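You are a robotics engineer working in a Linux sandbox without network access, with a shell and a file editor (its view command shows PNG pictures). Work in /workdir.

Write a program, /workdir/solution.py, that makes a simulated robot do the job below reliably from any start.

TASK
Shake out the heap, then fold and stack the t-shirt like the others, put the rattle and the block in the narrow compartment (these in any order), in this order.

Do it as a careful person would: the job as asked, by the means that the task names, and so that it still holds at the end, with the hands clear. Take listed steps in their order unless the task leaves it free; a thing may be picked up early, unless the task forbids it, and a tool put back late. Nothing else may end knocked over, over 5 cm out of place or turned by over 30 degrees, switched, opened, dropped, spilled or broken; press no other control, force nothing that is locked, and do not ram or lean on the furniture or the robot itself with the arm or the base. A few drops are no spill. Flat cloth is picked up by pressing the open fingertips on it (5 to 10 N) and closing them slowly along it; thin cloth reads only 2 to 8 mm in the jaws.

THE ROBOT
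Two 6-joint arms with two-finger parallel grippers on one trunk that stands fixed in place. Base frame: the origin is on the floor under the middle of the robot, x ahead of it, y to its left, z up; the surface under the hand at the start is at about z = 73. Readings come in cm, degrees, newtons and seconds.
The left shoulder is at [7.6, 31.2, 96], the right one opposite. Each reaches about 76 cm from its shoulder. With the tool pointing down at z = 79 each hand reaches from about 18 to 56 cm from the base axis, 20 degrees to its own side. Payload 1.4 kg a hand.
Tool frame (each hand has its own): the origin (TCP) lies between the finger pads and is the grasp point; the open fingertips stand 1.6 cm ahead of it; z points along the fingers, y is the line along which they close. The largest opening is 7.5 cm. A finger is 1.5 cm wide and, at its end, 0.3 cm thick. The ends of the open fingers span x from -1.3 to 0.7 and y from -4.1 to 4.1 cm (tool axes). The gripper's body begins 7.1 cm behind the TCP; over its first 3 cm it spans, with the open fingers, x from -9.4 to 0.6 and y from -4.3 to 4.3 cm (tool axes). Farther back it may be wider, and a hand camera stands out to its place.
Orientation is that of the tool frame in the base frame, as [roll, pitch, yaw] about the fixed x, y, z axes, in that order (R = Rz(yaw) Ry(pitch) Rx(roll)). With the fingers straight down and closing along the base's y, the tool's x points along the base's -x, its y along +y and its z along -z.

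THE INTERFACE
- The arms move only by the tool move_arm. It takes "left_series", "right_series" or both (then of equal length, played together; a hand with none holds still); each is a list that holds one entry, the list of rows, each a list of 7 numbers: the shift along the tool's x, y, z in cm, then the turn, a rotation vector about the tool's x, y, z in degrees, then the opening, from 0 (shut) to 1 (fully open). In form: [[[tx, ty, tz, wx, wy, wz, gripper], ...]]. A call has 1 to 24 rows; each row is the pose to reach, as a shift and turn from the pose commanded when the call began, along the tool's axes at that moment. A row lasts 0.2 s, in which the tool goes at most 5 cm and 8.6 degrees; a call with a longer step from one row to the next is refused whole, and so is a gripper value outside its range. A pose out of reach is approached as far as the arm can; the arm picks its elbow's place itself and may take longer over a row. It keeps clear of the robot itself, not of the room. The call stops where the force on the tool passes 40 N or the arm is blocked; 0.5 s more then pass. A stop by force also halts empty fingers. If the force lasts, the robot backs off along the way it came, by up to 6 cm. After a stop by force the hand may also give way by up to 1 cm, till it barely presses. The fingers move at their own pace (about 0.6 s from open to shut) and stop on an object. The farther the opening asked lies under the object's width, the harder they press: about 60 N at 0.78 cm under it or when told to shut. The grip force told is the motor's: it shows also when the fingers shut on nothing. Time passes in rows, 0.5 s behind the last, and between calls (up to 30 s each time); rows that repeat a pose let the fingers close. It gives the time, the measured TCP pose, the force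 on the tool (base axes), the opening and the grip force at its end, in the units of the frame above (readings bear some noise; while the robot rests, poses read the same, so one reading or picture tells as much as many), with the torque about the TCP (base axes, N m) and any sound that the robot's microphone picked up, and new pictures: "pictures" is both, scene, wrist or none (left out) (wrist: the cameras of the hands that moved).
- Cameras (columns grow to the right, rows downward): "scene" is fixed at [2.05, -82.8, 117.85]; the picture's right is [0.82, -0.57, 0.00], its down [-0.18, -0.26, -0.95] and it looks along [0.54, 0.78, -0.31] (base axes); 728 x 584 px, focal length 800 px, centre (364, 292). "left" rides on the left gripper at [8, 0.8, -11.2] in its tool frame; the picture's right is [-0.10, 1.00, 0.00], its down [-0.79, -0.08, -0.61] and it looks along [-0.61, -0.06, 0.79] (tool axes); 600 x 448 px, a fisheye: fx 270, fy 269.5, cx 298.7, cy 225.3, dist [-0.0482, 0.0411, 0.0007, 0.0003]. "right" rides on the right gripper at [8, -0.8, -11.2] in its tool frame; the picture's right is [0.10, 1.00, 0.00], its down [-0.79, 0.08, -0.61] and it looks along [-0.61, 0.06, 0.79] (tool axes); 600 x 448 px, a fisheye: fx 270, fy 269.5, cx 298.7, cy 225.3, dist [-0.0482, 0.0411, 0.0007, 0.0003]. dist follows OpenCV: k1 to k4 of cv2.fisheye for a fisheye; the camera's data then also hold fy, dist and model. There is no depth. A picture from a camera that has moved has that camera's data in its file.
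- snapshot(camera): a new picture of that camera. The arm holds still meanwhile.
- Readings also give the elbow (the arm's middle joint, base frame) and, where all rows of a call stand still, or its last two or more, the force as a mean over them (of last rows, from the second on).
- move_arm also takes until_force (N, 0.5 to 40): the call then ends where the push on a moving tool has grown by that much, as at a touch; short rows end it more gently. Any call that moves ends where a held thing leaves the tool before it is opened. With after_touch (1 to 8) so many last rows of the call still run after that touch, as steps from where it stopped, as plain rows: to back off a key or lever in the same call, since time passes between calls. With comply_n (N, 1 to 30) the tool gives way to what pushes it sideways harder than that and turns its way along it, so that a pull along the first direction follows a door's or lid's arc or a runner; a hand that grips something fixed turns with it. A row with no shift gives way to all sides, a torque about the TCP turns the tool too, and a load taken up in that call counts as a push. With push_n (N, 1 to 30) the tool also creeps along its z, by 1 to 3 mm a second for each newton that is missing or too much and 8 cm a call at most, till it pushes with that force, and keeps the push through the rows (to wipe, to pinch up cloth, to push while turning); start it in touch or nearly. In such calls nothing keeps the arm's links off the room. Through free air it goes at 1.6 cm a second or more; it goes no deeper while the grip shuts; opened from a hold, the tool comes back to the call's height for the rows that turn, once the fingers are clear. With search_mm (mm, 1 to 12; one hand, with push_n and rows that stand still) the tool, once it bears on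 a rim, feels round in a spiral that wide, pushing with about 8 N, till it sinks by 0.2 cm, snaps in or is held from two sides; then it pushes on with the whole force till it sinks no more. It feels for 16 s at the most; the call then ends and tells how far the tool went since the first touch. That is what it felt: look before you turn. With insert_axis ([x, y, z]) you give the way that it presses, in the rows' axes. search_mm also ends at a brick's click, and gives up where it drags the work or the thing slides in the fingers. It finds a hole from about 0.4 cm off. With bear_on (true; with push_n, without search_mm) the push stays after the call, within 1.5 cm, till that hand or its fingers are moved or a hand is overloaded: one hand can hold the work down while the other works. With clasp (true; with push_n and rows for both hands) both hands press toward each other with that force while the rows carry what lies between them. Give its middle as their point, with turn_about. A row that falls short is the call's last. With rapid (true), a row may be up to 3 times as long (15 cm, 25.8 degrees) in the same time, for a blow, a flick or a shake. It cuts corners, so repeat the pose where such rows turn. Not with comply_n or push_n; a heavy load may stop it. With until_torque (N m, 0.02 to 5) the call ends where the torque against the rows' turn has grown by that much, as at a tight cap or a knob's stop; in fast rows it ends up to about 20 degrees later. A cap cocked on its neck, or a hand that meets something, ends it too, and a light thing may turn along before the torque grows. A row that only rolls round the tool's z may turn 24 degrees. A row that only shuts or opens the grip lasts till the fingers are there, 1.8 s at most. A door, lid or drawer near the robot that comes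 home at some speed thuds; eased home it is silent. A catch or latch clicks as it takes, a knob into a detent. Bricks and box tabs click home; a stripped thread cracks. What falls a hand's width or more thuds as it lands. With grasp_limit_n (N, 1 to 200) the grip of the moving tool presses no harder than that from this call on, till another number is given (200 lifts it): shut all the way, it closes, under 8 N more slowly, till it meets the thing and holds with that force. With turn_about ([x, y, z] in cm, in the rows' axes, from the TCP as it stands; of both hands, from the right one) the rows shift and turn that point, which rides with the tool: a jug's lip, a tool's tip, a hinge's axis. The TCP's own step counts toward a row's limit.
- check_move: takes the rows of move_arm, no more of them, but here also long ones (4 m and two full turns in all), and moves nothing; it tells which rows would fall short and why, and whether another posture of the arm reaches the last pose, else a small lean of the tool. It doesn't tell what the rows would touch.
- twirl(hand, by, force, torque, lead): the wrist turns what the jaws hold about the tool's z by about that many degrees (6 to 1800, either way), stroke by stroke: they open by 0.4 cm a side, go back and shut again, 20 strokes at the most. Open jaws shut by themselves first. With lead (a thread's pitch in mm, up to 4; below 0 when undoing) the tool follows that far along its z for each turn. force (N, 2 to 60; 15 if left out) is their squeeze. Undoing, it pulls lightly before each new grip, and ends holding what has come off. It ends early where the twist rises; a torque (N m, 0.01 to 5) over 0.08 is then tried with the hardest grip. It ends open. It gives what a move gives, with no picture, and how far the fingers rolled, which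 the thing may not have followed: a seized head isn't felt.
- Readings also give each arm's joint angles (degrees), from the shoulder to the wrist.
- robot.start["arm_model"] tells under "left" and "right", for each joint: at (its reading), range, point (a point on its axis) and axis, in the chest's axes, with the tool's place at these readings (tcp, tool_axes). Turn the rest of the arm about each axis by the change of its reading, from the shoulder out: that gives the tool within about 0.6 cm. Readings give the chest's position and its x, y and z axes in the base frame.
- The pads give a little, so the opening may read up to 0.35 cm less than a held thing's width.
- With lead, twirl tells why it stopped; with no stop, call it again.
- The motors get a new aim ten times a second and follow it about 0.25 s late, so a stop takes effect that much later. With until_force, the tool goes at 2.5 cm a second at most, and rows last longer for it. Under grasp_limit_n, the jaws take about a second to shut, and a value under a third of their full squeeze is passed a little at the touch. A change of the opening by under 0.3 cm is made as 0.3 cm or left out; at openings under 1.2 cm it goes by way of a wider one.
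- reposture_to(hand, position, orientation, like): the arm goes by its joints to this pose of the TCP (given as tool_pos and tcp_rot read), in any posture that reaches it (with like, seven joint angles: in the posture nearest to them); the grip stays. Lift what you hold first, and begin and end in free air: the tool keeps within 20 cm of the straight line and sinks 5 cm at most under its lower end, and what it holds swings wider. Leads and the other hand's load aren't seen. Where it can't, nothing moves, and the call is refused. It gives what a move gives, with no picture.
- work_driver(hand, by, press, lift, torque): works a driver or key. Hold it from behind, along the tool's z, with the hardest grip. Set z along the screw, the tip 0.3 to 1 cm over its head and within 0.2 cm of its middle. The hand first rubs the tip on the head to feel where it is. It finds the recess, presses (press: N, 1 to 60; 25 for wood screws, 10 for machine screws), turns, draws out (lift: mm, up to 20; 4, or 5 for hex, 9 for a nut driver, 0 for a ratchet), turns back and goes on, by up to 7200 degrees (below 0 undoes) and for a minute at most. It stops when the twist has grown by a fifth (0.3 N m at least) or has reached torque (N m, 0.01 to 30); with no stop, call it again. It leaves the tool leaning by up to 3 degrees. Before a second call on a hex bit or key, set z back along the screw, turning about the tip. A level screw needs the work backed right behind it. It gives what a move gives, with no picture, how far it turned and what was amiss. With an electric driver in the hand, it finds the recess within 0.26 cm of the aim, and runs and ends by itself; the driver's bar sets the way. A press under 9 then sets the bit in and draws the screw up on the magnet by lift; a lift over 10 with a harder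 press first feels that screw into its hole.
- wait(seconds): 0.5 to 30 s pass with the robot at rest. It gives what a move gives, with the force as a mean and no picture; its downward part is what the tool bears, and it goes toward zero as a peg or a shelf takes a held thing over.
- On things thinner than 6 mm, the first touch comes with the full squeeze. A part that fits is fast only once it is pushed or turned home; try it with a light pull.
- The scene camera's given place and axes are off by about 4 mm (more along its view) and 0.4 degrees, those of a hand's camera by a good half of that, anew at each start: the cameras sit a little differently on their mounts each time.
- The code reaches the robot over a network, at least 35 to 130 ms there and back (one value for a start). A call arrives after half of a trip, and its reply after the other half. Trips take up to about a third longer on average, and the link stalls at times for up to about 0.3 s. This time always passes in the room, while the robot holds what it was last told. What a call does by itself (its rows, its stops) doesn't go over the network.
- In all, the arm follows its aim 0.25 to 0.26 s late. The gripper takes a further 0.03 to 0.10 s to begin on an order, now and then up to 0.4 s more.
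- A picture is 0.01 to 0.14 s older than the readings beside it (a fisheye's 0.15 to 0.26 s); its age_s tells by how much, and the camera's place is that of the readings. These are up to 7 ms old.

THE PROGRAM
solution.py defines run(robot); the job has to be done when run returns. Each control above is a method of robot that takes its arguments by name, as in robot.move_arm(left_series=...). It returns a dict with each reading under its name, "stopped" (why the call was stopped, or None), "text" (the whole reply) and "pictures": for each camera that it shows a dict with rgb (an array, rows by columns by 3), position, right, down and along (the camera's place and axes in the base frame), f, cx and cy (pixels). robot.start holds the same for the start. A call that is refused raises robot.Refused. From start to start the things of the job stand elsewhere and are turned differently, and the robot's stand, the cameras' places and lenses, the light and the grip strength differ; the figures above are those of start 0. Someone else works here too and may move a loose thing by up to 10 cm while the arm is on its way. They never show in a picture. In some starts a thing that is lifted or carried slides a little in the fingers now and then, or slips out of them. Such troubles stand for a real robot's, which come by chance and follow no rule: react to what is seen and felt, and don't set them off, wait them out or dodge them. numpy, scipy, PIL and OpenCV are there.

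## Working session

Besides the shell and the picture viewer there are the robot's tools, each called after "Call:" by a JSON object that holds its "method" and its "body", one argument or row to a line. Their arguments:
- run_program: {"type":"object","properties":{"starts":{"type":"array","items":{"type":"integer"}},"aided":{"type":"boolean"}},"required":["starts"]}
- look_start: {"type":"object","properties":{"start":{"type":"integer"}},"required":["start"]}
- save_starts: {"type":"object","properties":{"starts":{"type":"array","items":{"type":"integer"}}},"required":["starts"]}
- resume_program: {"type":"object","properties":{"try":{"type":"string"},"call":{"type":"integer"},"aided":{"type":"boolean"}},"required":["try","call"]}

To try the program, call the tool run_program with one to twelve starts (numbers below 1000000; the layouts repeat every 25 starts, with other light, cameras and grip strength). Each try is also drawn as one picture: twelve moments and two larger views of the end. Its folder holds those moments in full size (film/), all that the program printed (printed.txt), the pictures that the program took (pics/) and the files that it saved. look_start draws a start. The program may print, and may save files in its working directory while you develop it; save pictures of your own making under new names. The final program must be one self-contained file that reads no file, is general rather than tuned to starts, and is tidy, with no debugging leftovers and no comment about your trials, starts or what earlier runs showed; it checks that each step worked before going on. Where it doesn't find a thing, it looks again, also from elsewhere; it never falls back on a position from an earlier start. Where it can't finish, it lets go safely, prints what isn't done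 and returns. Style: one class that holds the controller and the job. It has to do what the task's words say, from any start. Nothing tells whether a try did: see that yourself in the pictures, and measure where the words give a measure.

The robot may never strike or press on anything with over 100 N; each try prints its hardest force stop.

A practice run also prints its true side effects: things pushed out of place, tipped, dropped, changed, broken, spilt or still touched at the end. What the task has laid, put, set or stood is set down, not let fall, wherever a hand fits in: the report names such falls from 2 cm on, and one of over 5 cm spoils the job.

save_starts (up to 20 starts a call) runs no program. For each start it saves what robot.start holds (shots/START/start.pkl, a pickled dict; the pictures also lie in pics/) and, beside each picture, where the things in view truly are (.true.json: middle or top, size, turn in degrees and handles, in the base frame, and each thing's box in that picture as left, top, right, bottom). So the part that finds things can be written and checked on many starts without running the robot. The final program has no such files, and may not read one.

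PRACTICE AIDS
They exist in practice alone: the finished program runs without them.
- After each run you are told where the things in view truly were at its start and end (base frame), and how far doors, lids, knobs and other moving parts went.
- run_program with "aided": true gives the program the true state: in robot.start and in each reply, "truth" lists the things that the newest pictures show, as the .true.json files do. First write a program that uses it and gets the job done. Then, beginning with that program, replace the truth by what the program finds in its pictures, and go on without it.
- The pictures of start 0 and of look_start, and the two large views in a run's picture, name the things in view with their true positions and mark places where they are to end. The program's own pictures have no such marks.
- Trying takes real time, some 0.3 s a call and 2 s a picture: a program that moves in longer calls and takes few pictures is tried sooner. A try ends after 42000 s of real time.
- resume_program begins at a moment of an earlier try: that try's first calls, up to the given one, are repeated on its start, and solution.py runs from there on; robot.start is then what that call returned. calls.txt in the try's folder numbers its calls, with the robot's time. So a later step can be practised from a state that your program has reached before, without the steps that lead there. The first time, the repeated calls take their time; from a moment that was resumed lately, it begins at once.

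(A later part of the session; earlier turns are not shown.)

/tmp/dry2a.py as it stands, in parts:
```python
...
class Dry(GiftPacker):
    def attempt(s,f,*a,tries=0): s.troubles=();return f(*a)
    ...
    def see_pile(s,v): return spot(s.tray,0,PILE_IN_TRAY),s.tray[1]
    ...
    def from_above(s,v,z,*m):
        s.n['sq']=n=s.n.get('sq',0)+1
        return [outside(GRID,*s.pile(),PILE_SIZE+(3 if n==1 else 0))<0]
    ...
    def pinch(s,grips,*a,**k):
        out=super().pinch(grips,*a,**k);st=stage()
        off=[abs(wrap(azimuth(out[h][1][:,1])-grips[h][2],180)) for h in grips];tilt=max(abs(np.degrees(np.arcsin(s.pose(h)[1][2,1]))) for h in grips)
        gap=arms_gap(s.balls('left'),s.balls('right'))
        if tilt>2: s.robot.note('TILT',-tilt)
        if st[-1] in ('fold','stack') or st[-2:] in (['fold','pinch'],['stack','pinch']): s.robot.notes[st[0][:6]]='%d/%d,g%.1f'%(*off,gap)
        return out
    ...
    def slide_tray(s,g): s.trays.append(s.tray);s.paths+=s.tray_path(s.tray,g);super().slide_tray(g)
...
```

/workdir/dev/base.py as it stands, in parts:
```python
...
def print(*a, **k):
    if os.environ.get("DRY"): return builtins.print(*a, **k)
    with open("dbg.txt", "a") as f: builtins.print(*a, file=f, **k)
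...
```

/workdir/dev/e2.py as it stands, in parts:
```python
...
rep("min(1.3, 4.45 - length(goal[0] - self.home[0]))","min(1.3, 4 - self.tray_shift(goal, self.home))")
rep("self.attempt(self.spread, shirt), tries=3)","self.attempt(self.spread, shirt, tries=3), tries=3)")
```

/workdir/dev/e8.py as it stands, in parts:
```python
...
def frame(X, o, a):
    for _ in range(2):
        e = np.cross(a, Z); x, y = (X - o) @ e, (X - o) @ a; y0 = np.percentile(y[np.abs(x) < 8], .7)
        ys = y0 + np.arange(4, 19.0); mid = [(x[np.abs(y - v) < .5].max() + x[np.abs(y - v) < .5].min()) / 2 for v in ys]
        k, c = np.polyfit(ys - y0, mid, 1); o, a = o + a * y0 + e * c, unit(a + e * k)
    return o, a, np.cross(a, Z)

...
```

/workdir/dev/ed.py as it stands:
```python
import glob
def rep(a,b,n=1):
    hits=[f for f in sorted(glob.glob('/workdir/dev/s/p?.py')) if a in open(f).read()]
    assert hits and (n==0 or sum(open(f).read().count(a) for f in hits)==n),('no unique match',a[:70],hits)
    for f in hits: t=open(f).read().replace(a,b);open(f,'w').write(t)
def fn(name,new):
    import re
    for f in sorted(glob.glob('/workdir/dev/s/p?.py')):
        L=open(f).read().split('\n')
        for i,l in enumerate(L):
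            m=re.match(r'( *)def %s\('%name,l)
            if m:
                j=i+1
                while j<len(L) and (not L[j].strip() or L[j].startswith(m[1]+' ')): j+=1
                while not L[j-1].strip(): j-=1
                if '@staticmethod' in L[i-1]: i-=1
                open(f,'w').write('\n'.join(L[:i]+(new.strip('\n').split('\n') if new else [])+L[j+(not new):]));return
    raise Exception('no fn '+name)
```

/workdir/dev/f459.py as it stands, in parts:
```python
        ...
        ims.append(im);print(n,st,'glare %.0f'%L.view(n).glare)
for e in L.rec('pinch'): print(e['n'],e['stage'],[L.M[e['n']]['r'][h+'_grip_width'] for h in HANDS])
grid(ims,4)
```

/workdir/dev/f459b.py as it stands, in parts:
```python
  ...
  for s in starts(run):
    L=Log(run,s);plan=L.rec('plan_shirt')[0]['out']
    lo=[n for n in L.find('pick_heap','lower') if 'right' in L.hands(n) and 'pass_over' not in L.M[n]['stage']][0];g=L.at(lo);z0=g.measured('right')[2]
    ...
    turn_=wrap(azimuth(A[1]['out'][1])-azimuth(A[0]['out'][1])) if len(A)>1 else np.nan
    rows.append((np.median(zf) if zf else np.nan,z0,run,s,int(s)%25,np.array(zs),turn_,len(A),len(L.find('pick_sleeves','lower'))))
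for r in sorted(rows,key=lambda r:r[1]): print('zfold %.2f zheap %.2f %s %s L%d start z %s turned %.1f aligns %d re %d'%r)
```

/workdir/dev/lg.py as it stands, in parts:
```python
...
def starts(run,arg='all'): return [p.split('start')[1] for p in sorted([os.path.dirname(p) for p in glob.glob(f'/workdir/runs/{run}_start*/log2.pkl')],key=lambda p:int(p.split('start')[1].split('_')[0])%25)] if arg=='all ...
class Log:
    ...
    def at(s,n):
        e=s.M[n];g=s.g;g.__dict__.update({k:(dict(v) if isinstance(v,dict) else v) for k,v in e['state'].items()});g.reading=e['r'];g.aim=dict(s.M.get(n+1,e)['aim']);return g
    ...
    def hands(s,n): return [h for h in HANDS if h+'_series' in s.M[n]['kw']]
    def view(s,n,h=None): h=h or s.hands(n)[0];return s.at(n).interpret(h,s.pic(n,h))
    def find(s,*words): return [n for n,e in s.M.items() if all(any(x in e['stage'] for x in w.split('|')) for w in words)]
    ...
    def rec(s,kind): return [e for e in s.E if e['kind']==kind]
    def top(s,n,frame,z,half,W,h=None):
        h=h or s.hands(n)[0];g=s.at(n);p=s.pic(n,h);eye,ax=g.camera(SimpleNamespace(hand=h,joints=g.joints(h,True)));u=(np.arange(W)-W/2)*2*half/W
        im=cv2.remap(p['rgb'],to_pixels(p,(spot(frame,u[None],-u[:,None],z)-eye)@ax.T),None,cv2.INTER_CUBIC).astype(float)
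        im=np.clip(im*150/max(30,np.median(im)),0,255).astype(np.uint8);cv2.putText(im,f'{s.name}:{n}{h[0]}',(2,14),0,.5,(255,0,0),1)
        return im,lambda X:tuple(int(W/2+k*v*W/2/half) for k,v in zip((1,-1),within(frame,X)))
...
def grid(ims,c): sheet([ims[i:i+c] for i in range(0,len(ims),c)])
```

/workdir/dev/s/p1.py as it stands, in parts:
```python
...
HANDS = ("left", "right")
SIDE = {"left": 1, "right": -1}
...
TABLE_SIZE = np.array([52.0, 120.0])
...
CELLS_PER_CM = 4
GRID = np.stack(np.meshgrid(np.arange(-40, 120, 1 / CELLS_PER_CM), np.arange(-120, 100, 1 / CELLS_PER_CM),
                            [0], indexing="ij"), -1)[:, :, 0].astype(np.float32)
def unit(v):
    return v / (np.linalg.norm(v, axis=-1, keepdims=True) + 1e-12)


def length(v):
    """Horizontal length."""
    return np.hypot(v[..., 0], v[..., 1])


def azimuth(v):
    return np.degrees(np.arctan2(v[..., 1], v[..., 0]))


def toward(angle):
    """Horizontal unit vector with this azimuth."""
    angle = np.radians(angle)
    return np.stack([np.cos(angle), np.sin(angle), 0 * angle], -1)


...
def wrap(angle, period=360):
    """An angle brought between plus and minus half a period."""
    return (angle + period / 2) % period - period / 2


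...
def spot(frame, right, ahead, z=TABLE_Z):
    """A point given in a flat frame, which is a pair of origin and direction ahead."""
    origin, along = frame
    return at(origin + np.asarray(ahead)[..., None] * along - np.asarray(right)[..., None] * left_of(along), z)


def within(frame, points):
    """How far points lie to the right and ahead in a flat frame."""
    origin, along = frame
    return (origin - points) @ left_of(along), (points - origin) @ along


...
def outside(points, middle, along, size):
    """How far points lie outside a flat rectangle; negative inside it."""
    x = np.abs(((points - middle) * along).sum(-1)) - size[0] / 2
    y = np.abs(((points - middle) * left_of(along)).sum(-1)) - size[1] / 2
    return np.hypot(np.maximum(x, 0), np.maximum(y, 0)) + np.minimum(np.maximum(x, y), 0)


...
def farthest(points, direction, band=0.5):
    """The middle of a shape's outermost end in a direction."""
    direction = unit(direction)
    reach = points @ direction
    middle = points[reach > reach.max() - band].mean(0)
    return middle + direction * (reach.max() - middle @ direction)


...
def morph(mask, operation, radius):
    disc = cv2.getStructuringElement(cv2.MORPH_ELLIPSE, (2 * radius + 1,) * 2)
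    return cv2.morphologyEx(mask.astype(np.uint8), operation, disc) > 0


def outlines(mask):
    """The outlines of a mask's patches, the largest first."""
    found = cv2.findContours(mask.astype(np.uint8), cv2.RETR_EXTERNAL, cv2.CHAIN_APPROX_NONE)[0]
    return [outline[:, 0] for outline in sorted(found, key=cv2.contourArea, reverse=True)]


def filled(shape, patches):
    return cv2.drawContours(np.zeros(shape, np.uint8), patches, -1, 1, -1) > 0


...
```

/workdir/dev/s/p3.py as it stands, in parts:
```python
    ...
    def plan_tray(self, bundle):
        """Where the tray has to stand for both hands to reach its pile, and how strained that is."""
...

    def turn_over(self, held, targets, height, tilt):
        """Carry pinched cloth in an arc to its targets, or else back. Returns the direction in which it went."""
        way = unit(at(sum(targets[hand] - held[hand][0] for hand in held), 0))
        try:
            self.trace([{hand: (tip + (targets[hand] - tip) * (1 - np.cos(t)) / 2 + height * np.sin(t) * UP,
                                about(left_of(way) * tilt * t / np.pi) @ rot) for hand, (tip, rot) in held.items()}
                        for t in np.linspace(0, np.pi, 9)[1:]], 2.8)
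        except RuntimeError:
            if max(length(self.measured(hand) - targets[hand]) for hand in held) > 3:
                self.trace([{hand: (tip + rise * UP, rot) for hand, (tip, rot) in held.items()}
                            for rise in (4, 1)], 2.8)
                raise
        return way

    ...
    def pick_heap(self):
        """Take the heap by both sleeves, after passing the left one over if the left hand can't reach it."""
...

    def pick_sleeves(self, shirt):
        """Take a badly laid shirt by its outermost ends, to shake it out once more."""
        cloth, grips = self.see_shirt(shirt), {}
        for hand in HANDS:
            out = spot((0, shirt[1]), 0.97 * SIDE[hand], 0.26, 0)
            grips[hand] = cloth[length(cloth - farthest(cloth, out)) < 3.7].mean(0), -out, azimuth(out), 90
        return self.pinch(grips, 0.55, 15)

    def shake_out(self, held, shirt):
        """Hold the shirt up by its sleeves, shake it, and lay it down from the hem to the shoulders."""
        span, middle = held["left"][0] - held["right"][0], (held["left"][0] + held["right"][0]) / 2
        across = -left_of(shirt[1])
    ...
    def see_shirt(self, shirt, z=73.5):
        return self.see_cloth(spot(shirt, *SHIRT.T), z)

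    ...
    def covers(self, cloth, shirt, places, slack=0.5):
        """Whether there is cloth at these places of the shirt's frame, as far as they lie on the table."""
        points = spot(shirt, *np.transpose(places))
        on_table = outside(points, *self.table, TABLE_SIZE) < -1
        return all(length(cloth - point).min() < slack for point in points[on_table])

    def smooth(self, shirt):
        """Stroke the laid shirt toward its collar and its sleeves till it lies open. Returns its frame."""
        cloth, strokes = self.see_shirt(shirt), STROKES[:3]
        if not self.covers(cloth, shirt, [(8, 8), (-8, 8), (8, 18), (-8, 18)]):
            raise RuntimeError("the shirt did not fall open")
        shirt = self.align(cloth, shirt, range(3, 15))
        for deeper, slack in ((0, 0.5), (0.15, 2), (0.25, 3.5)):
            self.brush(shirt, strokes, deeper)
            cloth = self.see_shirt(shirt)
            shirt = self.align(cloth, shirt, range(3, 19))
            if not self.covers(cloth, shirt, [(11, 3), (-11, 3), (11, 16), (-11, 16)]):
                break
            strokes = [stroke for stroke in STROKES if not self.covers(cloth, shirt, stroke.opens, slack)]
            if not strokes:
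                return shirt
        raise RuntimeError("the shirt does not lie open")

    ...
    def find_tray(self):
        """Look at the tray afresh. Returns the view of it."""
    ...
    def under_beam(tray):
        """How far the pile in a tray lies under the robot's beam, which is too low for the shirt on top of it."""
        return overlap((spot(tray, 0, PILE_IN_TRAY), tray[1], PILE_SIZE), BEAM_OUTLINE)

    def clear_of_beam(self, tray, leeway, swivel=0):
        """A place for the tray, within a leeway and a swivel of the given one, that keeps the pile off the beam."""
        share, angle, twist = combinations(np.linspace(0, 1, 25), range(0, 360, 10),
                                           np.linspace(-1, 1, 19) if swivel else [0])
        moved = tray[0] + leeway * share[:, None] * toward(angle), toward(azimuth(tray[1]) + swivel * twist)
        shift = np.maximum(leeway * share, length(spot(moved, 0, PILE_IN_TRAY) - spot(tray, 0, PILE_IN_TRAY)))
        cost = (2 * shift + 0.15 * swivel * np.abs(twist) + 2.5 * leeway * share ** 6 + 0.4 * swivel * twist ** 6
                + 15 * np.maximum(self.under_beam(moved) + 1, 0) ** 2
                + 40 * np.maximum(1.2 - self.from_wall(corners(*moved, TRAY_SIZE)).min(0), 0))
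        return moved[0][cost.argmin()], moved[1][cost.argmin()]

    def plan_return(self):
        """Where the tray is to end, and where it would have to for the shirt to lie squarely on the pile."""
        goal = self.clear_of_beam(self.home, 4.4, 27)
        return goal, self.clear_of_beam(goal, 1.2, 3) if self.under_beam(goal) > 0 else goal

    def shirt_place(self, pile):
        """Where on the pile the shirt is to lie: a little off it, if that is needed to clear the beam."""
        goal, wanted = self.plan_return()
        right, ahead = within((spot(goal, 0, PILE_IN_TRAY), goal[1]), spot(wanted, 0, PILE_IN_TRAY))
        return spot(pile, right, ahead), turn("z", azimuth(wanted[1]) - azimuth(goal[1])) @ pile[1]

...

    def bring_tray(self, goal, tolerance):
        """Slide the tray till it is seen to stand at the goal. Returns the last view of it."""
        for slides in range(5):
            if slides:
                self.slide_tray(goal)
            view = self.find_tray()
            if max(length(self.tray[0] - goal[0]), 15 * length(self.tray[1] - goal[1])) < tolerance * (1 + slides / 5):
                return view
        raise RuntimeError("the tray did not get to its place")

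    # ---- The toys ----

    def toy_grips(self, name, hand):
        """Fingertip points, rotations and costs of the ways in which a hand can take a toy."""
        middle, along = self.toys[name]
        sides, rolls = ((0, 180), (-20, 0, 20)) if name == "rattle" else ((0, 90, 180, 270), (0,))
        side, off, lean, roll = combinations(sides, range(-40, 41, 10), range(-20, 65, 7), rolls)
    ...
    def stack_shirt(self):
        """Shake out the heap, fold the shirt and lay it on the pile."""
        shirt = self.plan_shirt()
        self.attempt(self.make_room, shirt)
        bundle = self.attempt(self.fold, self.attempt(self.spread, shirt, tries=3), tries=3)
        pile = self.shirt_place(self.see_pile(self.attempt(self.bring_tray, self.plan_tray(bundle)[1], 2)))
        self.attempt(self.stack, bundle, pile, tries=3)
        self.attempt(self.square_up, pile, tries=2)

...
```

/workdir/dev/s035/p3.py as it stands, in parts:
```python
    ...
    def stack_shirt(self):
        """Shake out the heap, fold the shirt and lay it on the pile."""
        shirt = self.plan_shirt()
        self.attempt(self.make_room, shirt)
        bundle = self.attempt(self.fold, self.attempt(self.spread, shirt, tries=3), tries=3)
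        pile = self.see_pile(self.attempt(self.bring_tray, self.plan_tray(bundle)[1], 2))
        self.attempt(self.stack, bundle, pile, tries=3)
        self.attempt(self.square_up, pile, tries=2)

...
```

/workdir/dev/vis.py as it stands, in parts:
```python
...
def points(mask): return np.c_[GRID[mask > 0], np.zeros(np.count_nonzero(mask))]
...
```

View /tmp/v.png

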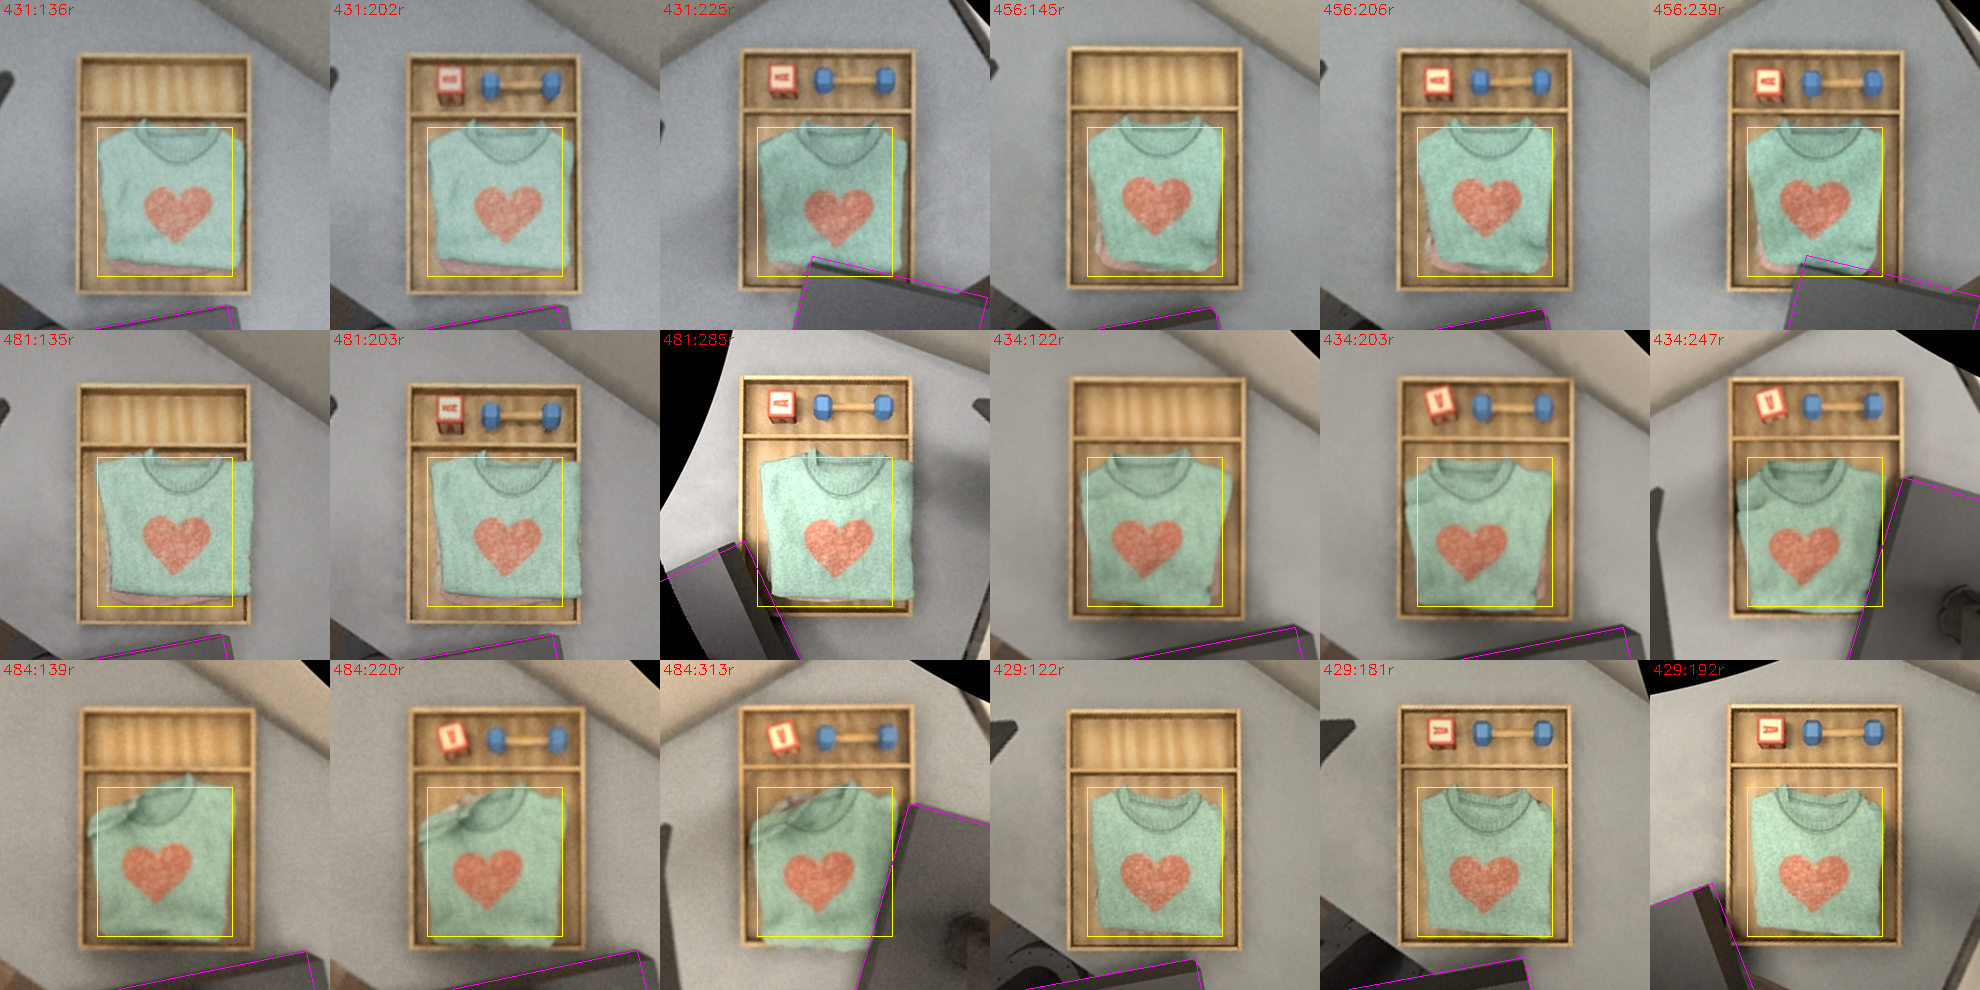

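```bash
cd /workdir/dev; cat > seq.py <<'E'
from lg import *
rows=[]
for a in sys.argv[1:]:
  L=Log(*a.split(':'));plan=L.rec('plan_shirt')[0]['out']
  N=[n for n in L.find('look') if any(k in L.M[n]['stage'] for k in ('smooth','fold','stack','pick_sleeves'))]
  for n,m in zip(N,N[1:]+[999]):
    st=L.M[n]['stage']
    if m==n+1: continue
    im,P=L.top(n,(spot(plan,0,19),plan[1]),73.8,28,380);cv2.putText(im,st[0],(2,30),0,.5,(255,0,0),1)
    for e in L.rec('pinch'):
        if n<e['n']<m:
            for h,g in e['args'][0].items(): cv2.circle(im,P(g[0]),4,(255,0,0),1);cv2.putText(im,'%.2f'%L.M[e['n']]['r'][h+'_grip_width'],P(g[0]),0,.4,(0,0,255),1)
    for e in L.rec('turn_over'):
        if n<e['n']<m:
            for h,g in e['args'][1].items(): cv2.circle(im,P(g),3,(255,255,0),-1)
    rows.append(im)
grid(rows,5)
E
python seq.py 038:484
```

```text
(no output)
```

View /tmp/v.png

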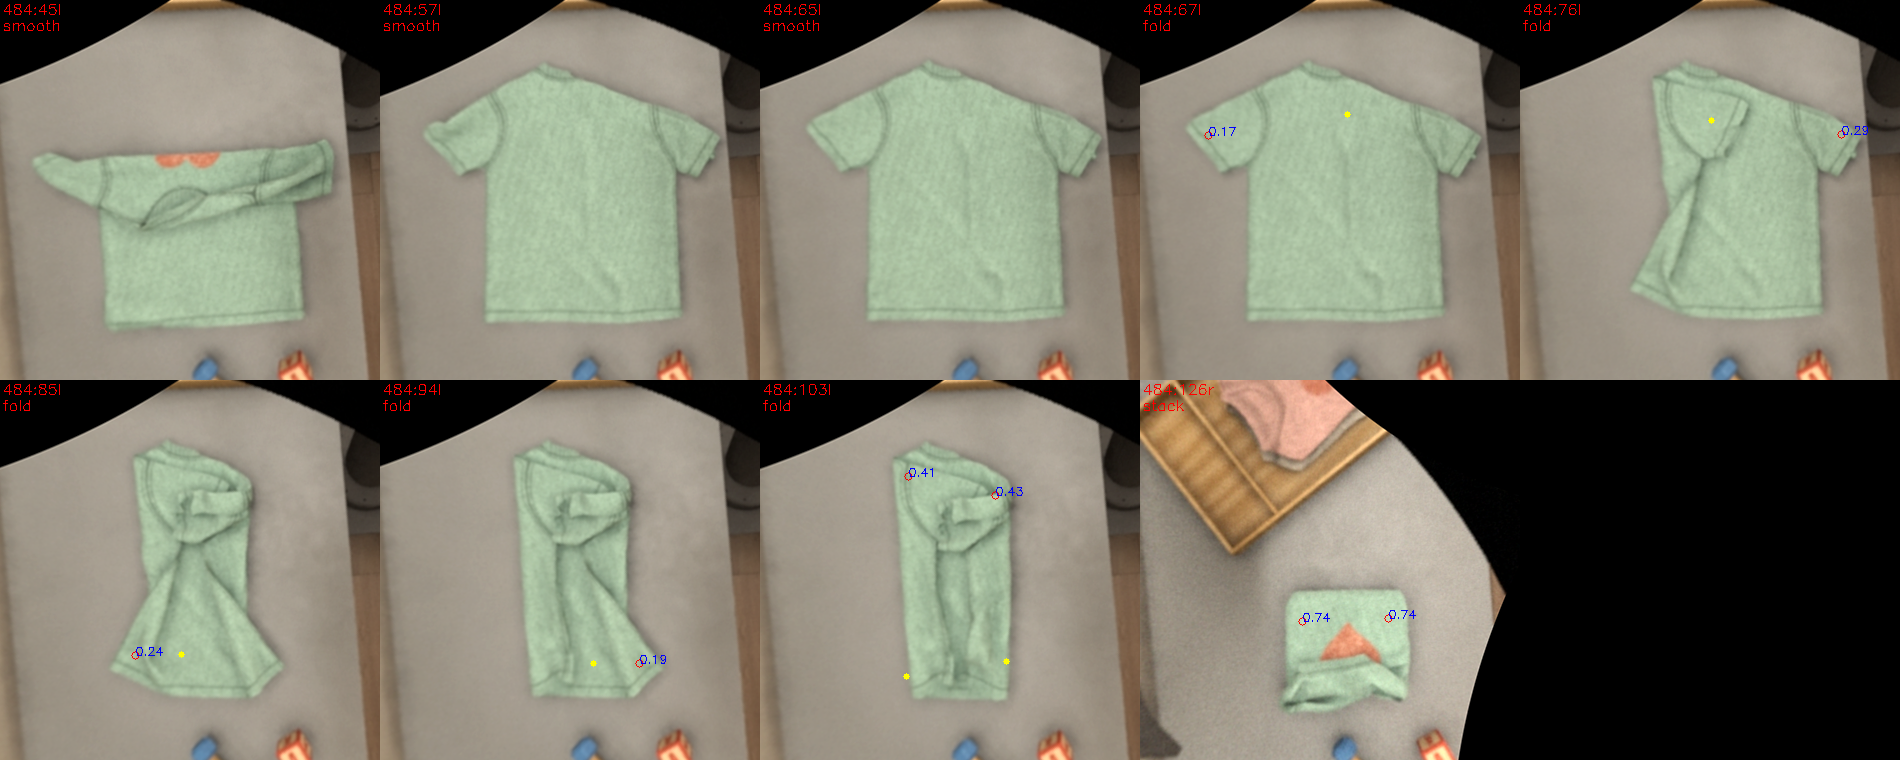

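```bash
cd /workdir/dev; cat > sh.py <<'E'
from lg import *
out=[]
def cloth_of(g,v,z):
    mask,seen=g.from_above(v,z,v.cloth,v.seen);parts=outlines(morph(mask&(outside(GRID,*g.table,TABLE_SIZE)<2),cv2.MORPH_OPEN,1))
    parts=[p for p in parts if cv2.contourArea(p)>.15*cv2.contourArea(parts[0])];return GRID[filled(mask.shape,parts)].astype(float)
for run in sys.argv[1].split(','):
  for s in starts(run):
    L=Log(run,s);A=[e for e in L.rec('align') if 'smooth' in e['stage']];plan=L.rec('plan_shirt')[0]['out']
    for i,e in enumerate(A):
        n=e['n'];N=[k for k in (n,n-1,n-2) if L.M[k]['stage'][-1]=='look' and L.hands(k)==L.hands(n)];v=min((L.view(k) for k in N),key=lambda v:v.glare);g=L.at(n)
        c=cloth_of(g,v,73.5);im=L.top(n,(spot(e['out'],0,20),e['out'][1]),73.5,26,208)[0]
        out.append(dict(run=run,s=s,i=i,last=i==len(A)-1,n=n,cloth=c,frame=e['out'],before=e['args'][1],levels=e['args'][2],plan=plan,table=g.table,im=im))
pickle.dump(out,open(sys.argv[2],'wb'))
E
python sh.py 032,033 /tmp/sh1.pkl & python sh.py 034,038 /tmp/sh2.pkl; wait; cat > sh2.py <<'E'
from lg import *
D=pickle.load(open('/tmp/sh1.pkl','rb'))+pickle.load(open('/tmp/sh2.pkl','rb'));R=[]
for d in D:
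    if max(d['levels'])<16: continue
    x,y=within(d['frame'],d['cloth']);top=np.array([y[abs(x-k)<.3].max(initial=0) for k in (-13,-9,-5,0,5,9,13)])
    R.append((min(top[4],top[2]),d,top,len(x)/16,wrap(azimuth(d['frame'][1])-azimuth(d['plan'][1]))))
R.sort(key=lambda r:r[0])
for m,d,top,area,a in R[:24]: print(d['s'],d['i'],'last' if d['last'] else '    ',top,'area %.0f turn %.0f'%(area,a))
T=np.array([r[2] for r in R if r[1]['last']]);print(np.percentile(T,[10,50,90],axis=0),np.percentile([r[3] for r in R if r[1]['last']],[5,50,95]),np.sort([r[4] for r in R if r[1]['last']]).round())
grid([r[1]['im'] for r in R[:24]],8)
E
python sh2.py
```

```text
459 5 last [34.6 29.7 28.9 26.7 25.  23.  20.9] area 743 turn 17
459 3      [ 4.2 24.4 27.7 27.5 31.  32.5 22.6] area 623 turn -27
459 1      [21.3 26.1 32.2 34.7 35.5 35.6 34.7] area 915 turn 16
484 2 last [34.2 36.3 38.1 36.4 34.1 32.3 31. ] area 1114 turn 1
484 1      [34.1 36.2 38.  35.9 34.1 32.4 31.3] area 1108 turn 1
135 1 last [34.1 36.5 38.3 36.7 34.7 33.2 31.4] area 1114 turn 2
434 1 last [34.5 36.8 38.4 37.2 35.5 33.8 32.2] area 1129 turn 2
431 1 last [33.8 36.2 38.1 37.3 35.9 34.1 31.8] area 1097 turn 0
481 1 last [33.4 36.3 37.9 37.1 36.3 34.6 32.9] area 1135 turn 2
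440 1 last [32.1 35.5 36.4 36.9 36.6 34.3 32.4] area 1087 turn -3
168 1 last [32.8 35.4 37.1 36.3 36.6 34.2 32.1] area 1121 turn 6
153 1 last [34.5 36.7 38.3 36.7 36.9 34.5 32.1] area 1132 turn -9
456 1 last [34.1 36.4 37.  37.1 37.  35.  33.8] area 1158 turn 2
170 1 last [34.7 36.9 38.4 37.2 37.  34.2 32.5] area 1148 turn 4
444 1 last [34.5 36.2 38.  36.8 37.1 35.1 33.3] area 1139 turn -3
159 1 last [34.4 36.6 37.4 36.9 37.1 34.9 32.9] area 1161 turn 1
131 1      [33.7 35.4 37.5 36.1 37.1 34.1 31.4] area 1075 turn 1
145 1 last [31.7 35.8 37.1 36.8 37.1 34.8 32.9] area 1105 turn 7
160 1 last [34.3 36.7 38.7 37.  37.2 34.8 32.6] area 1121 turn 8
158 1 last [34.7 36.9 38.6 37.  37.2 33.9 32. ] area 1121 turn -4
148 1 last [34.2 36.1 37.8 36.7 37.2 34.1 31.8] area 1135 turn 0
149 1 last [34.5 36.7 38.5 36.8 37.3 34.5 32. ] area 1156 turn -0
165 1 last [33.7 36.1 37.8 36.5 37.4 34.6 32.8] area 1132 turn -4
143 1 last [33.2 35.7 37.4 36.2 37.5 34.8 32.3] area 1117 turn -0
[[33.3 35.7 37.2 36.4 36.1 34.  31.9]
 [34.1 36.3 38.2 36.9 37.6 35.2 32.9]
 [34.6 36.8 38.6 37.3 38.4 35.7 33.7]] [1098.7 1155.6 1196.6] [-10.  -9.  -7.  -7.  -7.  -5.  -5.  -4.  -4.  -4.  -4.  -3.  -3.  -2.  -2.  -1.  -1.  -1.  -0.  -0.  -0.  -0.   0.   0.   0.   0.   1.   1.   1.   1.   2.   2.   2.   2.   2.   2.   2.   2.   2.   3.   4.   5.   6.
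   7.   8.  17.]
```

View /tmp/v.png

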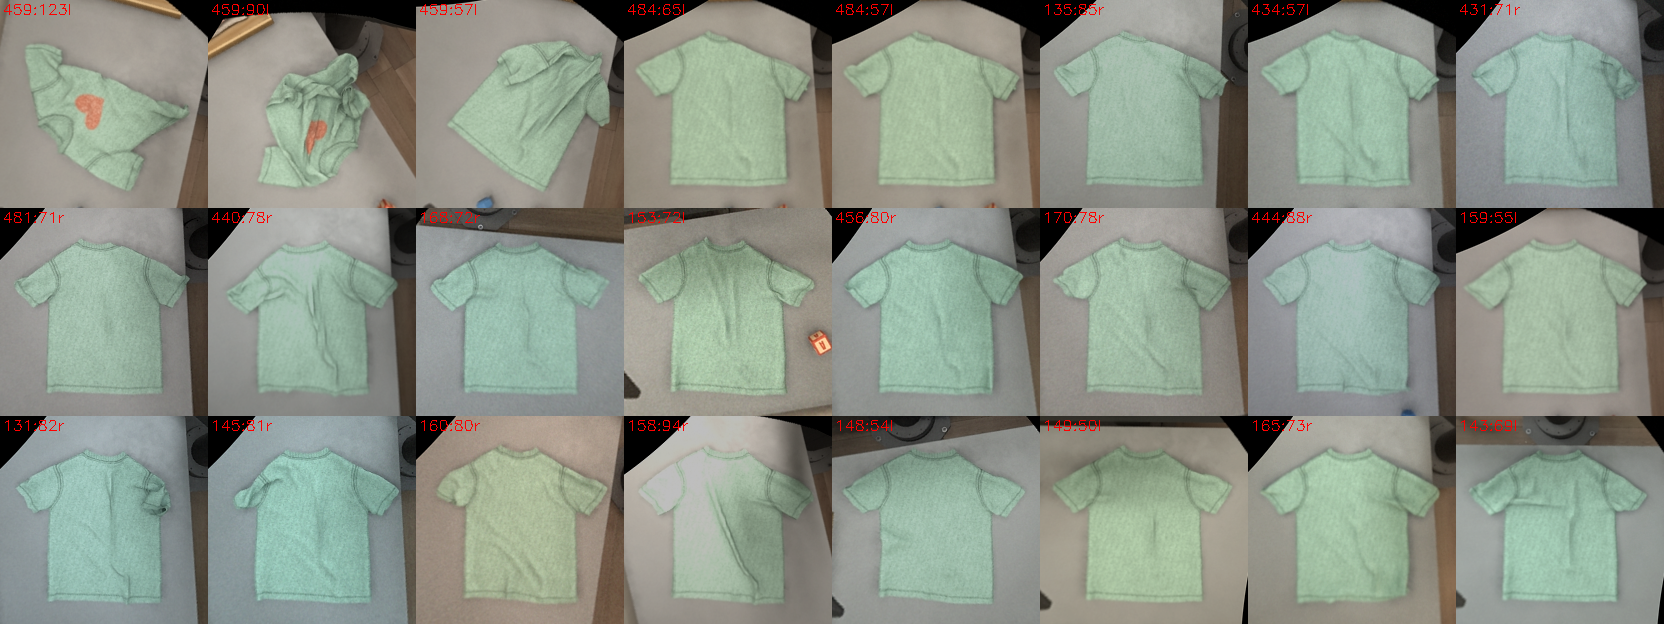

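```bash
cd /workdir/dev; python - <<'E'
from ed import *
fn('pick_sleeves','''
    def pick_sleeves(self, shirt):
        """Take a badly laid shirt by its outermost ends on the table, to shake it out once more."""
        cloth, grips = self.see_shirt(shirt), {}
        along = self.face_hem(cloth, shirt)[1]
        cloth = cloth[(outside(cloth, *self.table, TABLE_SIZE) < 0) & (cloth @ along > np.median(cloth @ along) - 3)]
        for hand in HANDS:
            out = spot((0, along), 0.97 * SIDE[hand], 0.26, 0)
            grips[hand] = cloth[length(cloth - farthest(cloth, out)) < 3.7].mean(0), -out, azimuth(out), 90
        return self.pinch(grips, 0.55, 15)
''')
rep('''    @staticmethod
    def align(cloth, frame, levels):''','''    @staticmethod
    def face_hem(cloth, shirt):
        """The shirt's frame, turned square to its hem if the outline shows that as a long straight edge."""
        ways = toward(azimuth(shirt[1]) + np.arange(-36, 37, 2))
        ahead = cloth @ ways.T
        widths = (ahead < ahead.min(0) + 3).sum(0) / (3 * CELLS_PER_CM ** 2)
        return shirt[0], ways[widths.argmax()] if widths.max() > 22 else shirt[1]

    @staticmethod
    def align(cloth, frame, levels):''')
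rep('''            shirt = self.align(cloth, shirt, range(3, 19))''','''            shirt = self.align(cloth, self.face_hem(cloth, shirt), range(3, 19))''')
rep('''            if not strokes:
                return shirt
''','''            if not strokes:
                return shirt, cloth
''')
rep('''till it lies open. Returns its frame."""''','''till it lies open. Returns its frame and points."""''')
fn('spread','''
    def spread(self, planned):
        """Shake the shirt out and lay it flat; small faults pass only from the second go on. Returns its frame."""
        first = self.heap is not None
        self.shake_out(self.pick_heap() if first else self.pick_sleeves(planned), planned)
        shirt, cloth = self.smooth(planned)
        if first and abs(wrap(azimuth(shirt[1]) - azimuth(planned[1]))) > 14:
            raise RuntimeError("the shirt lies askew")
        if first and not self.covers(cloth, shirt, [(5, 35.5), (-5, 35.5)]):
            raise RuntimeError("the collar is tucked under")
        return shirt
''')
rep('self.attempt(self.spread, shirt, tries=3)','self.attempt(self.spread, shirt)')
fn('bring_tray','''
    def bring_tray(self, goal, tolerance):
        """Slide the tray till it is seen at the goal, aiming off by small misses that recur. Returns the last view."""
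        aim = goal
        for slides in range(5):
            if slides:
                self.slide_tray(aim)
            view = self.find_tray()
            shift, swivel = goal[0] - self.tray[0], goal[1] - self.tray[1]
            miss = max(length(shift), 15 * length(swivel))
            if miss < tolerance * (1 + slides / 5):
                return view
            if slides > 1 and miss < 1.5:
                aim = aim[0] + 0.8 * shift, unit(aim[1] + 0.8 * swivel)
        raise RuntimeError("the tray did not get to its place")
''')
rep('''        pile = self.shirt_place(self.see_pile(self.attempt(self.bring_tray, self.plan_tray(bundle)[1], 2)))
        self.attempt(self.stack, bundle, pile, tries=3)
''','''        pile = self.see_pile(self.attempt(self.bring_tray, self.plan_tray(bundle)[1], 2))
        self.attempt(self.stack, bundle, self.shirt_place(pile), tries=3)
''')
rep('''                + 15 * np.maximum(self.under_beam(moved) + 1, 0) ** 2
''','''                + 15 * np.maximum(self.under_beam(moved) + 1, 0) ** 2 + 60 * np.maximum(shift - leeway - 0.3, 0)
''')
rep('''self.clear_of_beam(self.home, 4.4, 27)''','''self.clear_of_beam(self.home, 4.4, 27.5)''')
rep('''self.clear_of_beam(goal, 1.2, 3)''','''self.clear_of_beam(goal, 1.4, 5)''')
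E
python beam4.py | cut -c70-; cat > sh3.py <<'E'
from lg import *
D=pickle.load(open('/tmp/sh1.pkl','rb'))+pickle.load(open('/tmp/sh2.pkl','rb'));R=[];G=GiftPacker
for d in D:
    c=d['cloth'];ways=toward(azimuth(d['before'][1])+np.arange(-36,37,2));a=c@ways.T;w=((a<a.min(0)+3).sum(0)/48).max()
    f=G.align(c,G.face_hem(c,d['before']),d['levels']);da=wrap(azimuth(f[1])-azimuth(d['frame'][1]))
    if max(d['levels'])>16: R.append((da,length(f[0]-d['frame'][0]),w))
    if abs(da)>1 or w<23: print(d['s'],d['i'],'w %.1f da %.1f turn %.0f'%(w,da,wrap(azimuth(f[1])-azimuth(d['plan'][1]))))
print(np.percentile(R,[5,50,95],axis=0))
ims=[]
for run,s in (('038','459'),('033','202'),('032','142')):
    L=Log(run,s);plan=L.rec('plan_shirt')[0]['out']
    for n in L.find('pick_sleeves','look')+[x for x in L.find('smooth','look')[-1:]]:
        v=L.view(n);g=L.at(n);g.view_of=lambda *a:v;im,P=L.top(n,(spot(plan,0,19),plan[1]),73.5,36,300)
        g.pinch=lambda grips,*a:[cv2.circle(im,P(q[0]),4,(255,0,0),2) for q in grips.values()];g.pick_sleeves(plan);ims.append(im)
grid(ims,5)
E
python sh3.py
```

```text
shift 0.0 pile 0.0 turn   0 depth -5.9/-5.9 path -5.9 0.07s [0. 0.] 0
ift 2.6 pile 3.9 turn  18 depth -0.8/-0.8 path 1.4 0.08s [0. 0.] 0
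t 4.4 pile 4.4 turn -24 depth 3.2/1.8 path 3.2 0.09s [-0.2  1.4] -3
ift 2.0 pile 2.0 turn   0 depth -0.9/-0.9 path -0.3 0.09s [0. 0.] 0
ft 4.4 pile 6.4 turn -27 depth 2.6/0.5 path 2.6 0.06s [-1.6 -0.5] -5
shift 0.0 pile 0.0 turn   0 depth -2.8/-2.8 path -0.7 0.08s [0. 0.] 0
shift 3.3 pile 3.3 turn   0 depth -0.8/-0.8 path -0.6 0.07s [0. 0.] 0
shift 0.0 pile 0.0 turn   0 depth -9.0/-9.0 path 0.5 0.09s [0. 0.] 0
shift 0.0 pile 0.0 turn   0 depth -8.6/-8.6 path 1.1 0.10s [0. 0.] 0
hift 2.9 pile 2.9 turn  -3 depth -0.8/-0.8 path -0.1 0.08s [0. 0.] 0
 shift 0.0 pile 0.0 turn   0 depth -8.0/-8.0 path -6.7 0.06s [0. 0.] 0
 shift 0.0 pile 0.0 turn   0 depth -8.0/-8.0 path -7.8 0.04s [0. 0.] 0
459 1 w 25.3 da -34.2 turn -18
459 2 w 21.7 da 0.0 turn -14
459 3 w 14.1 da 0.0 turn -27
459 4 w 20.6 da 0.0 turn 14
459 5 w 20.3 da 0.0 turn 17
440 1 w 22.2 da 0.0 turn -3
[[-0.   0.  22.6]
 [-0.   0.  26.1]
 [ 0.   0.1 27.4]]
```

View /tmp/v.png

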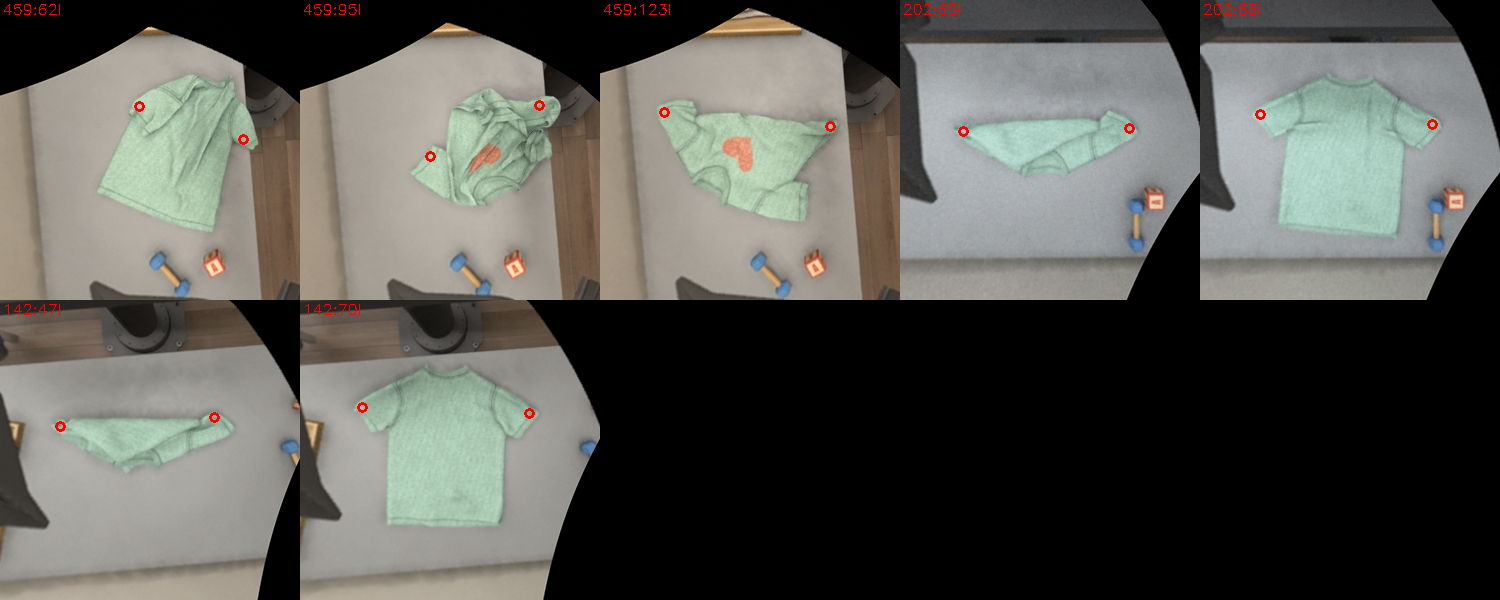

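```bash
cd /workdir; md5sum solution.py dev/final_035.py; ls dev | head -100; ls dev/s; cat dev/build.sh; cat dev/dall.sh; wc -l solution.py dev/s/*.py
```

```text
fbc3e84031be1265f0b950ed2a4fd5a0  solution.py
fbc3e84031be1265f0b950ed2a4fd5a0  dev/final_035.py
ab.py
base.py
base_old.py
bc.py
bd.py
beam2.py
beam3.py
beam4.py
beam5.py
big.py
build.sh
bv.py
bz.py
cal.pkl
cal2.py
cal3.py
cal4.py
calib.py
cam.py
cb.py
cu.py
cu2.py
cu3.py
cuts.py
dall.sh
data.py
dry.py
dry2.py
dry3.py
e.py
e1.py
e10.py
e11.py
e12.py
e13.py
e14.py
e15.py
e16.py
e17.py
e18.py
e2.py
e3.py
e4.py
e5.py
e6.py
e7.py
e8.py
e9.py
ed.py
ev.py
f459.py
f459b.py
fh.py
fin.py
final_035.py
fr.py
fr2.py
fv.py
gp.py
hc.py
heap.py
hf.py
hg.py
judge.py
k1.py
lay.py
layouts.pkl
lg.py
lib.py
mklay.py
multi.py
nk.py
oe.py
oe2.py
ol.py
om.py
pd.py
pick.py
pk.py
pm.py
ps.py
px.py
rsy.py
s
s020
s021
s022
s023
s024
s025
s026
s027
s028
s029
s030
s031
s032
s033
s034
s034b
p1.py
p2.py
p3.py
cd /workdir/dev; cat s/p1.py s/p2.py s/p3.py $@ > ../solution.py; python -m py_compile ../solution.py && wc -l ../solution.py
export OMP_NUM_THREADS=1 OPENBLAS_NUM_THREADS=1; cd /workdir/dev
sed "s#/tmp/v.png#/tmp/v1.png#" dry2.py > /tmp/dry2a.py
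python /tmp/dry2a.py "[4,6,8,9,10,13,15,19,20,16]" > /tmp/a.txt & python dry2.py "[0,1,2,3,5,7,11,12,14,17,18,21,22,23,24]" > /tmp/b.txt; wait; cat /tmp/a.txt /tmp/b.txt
python -c "
import cv2,numpy as np;cv2.imwrite('/tmp/v.png',np.vstack([cv2.imread('/tmp/v1.png'),cv2.imread('/tmp/v.png')]))"
  1681 solution.py
   623 dev/s/p1.py
   286 dev/s/p2.py
   817 dev/s/p3.py
  3407 total
```

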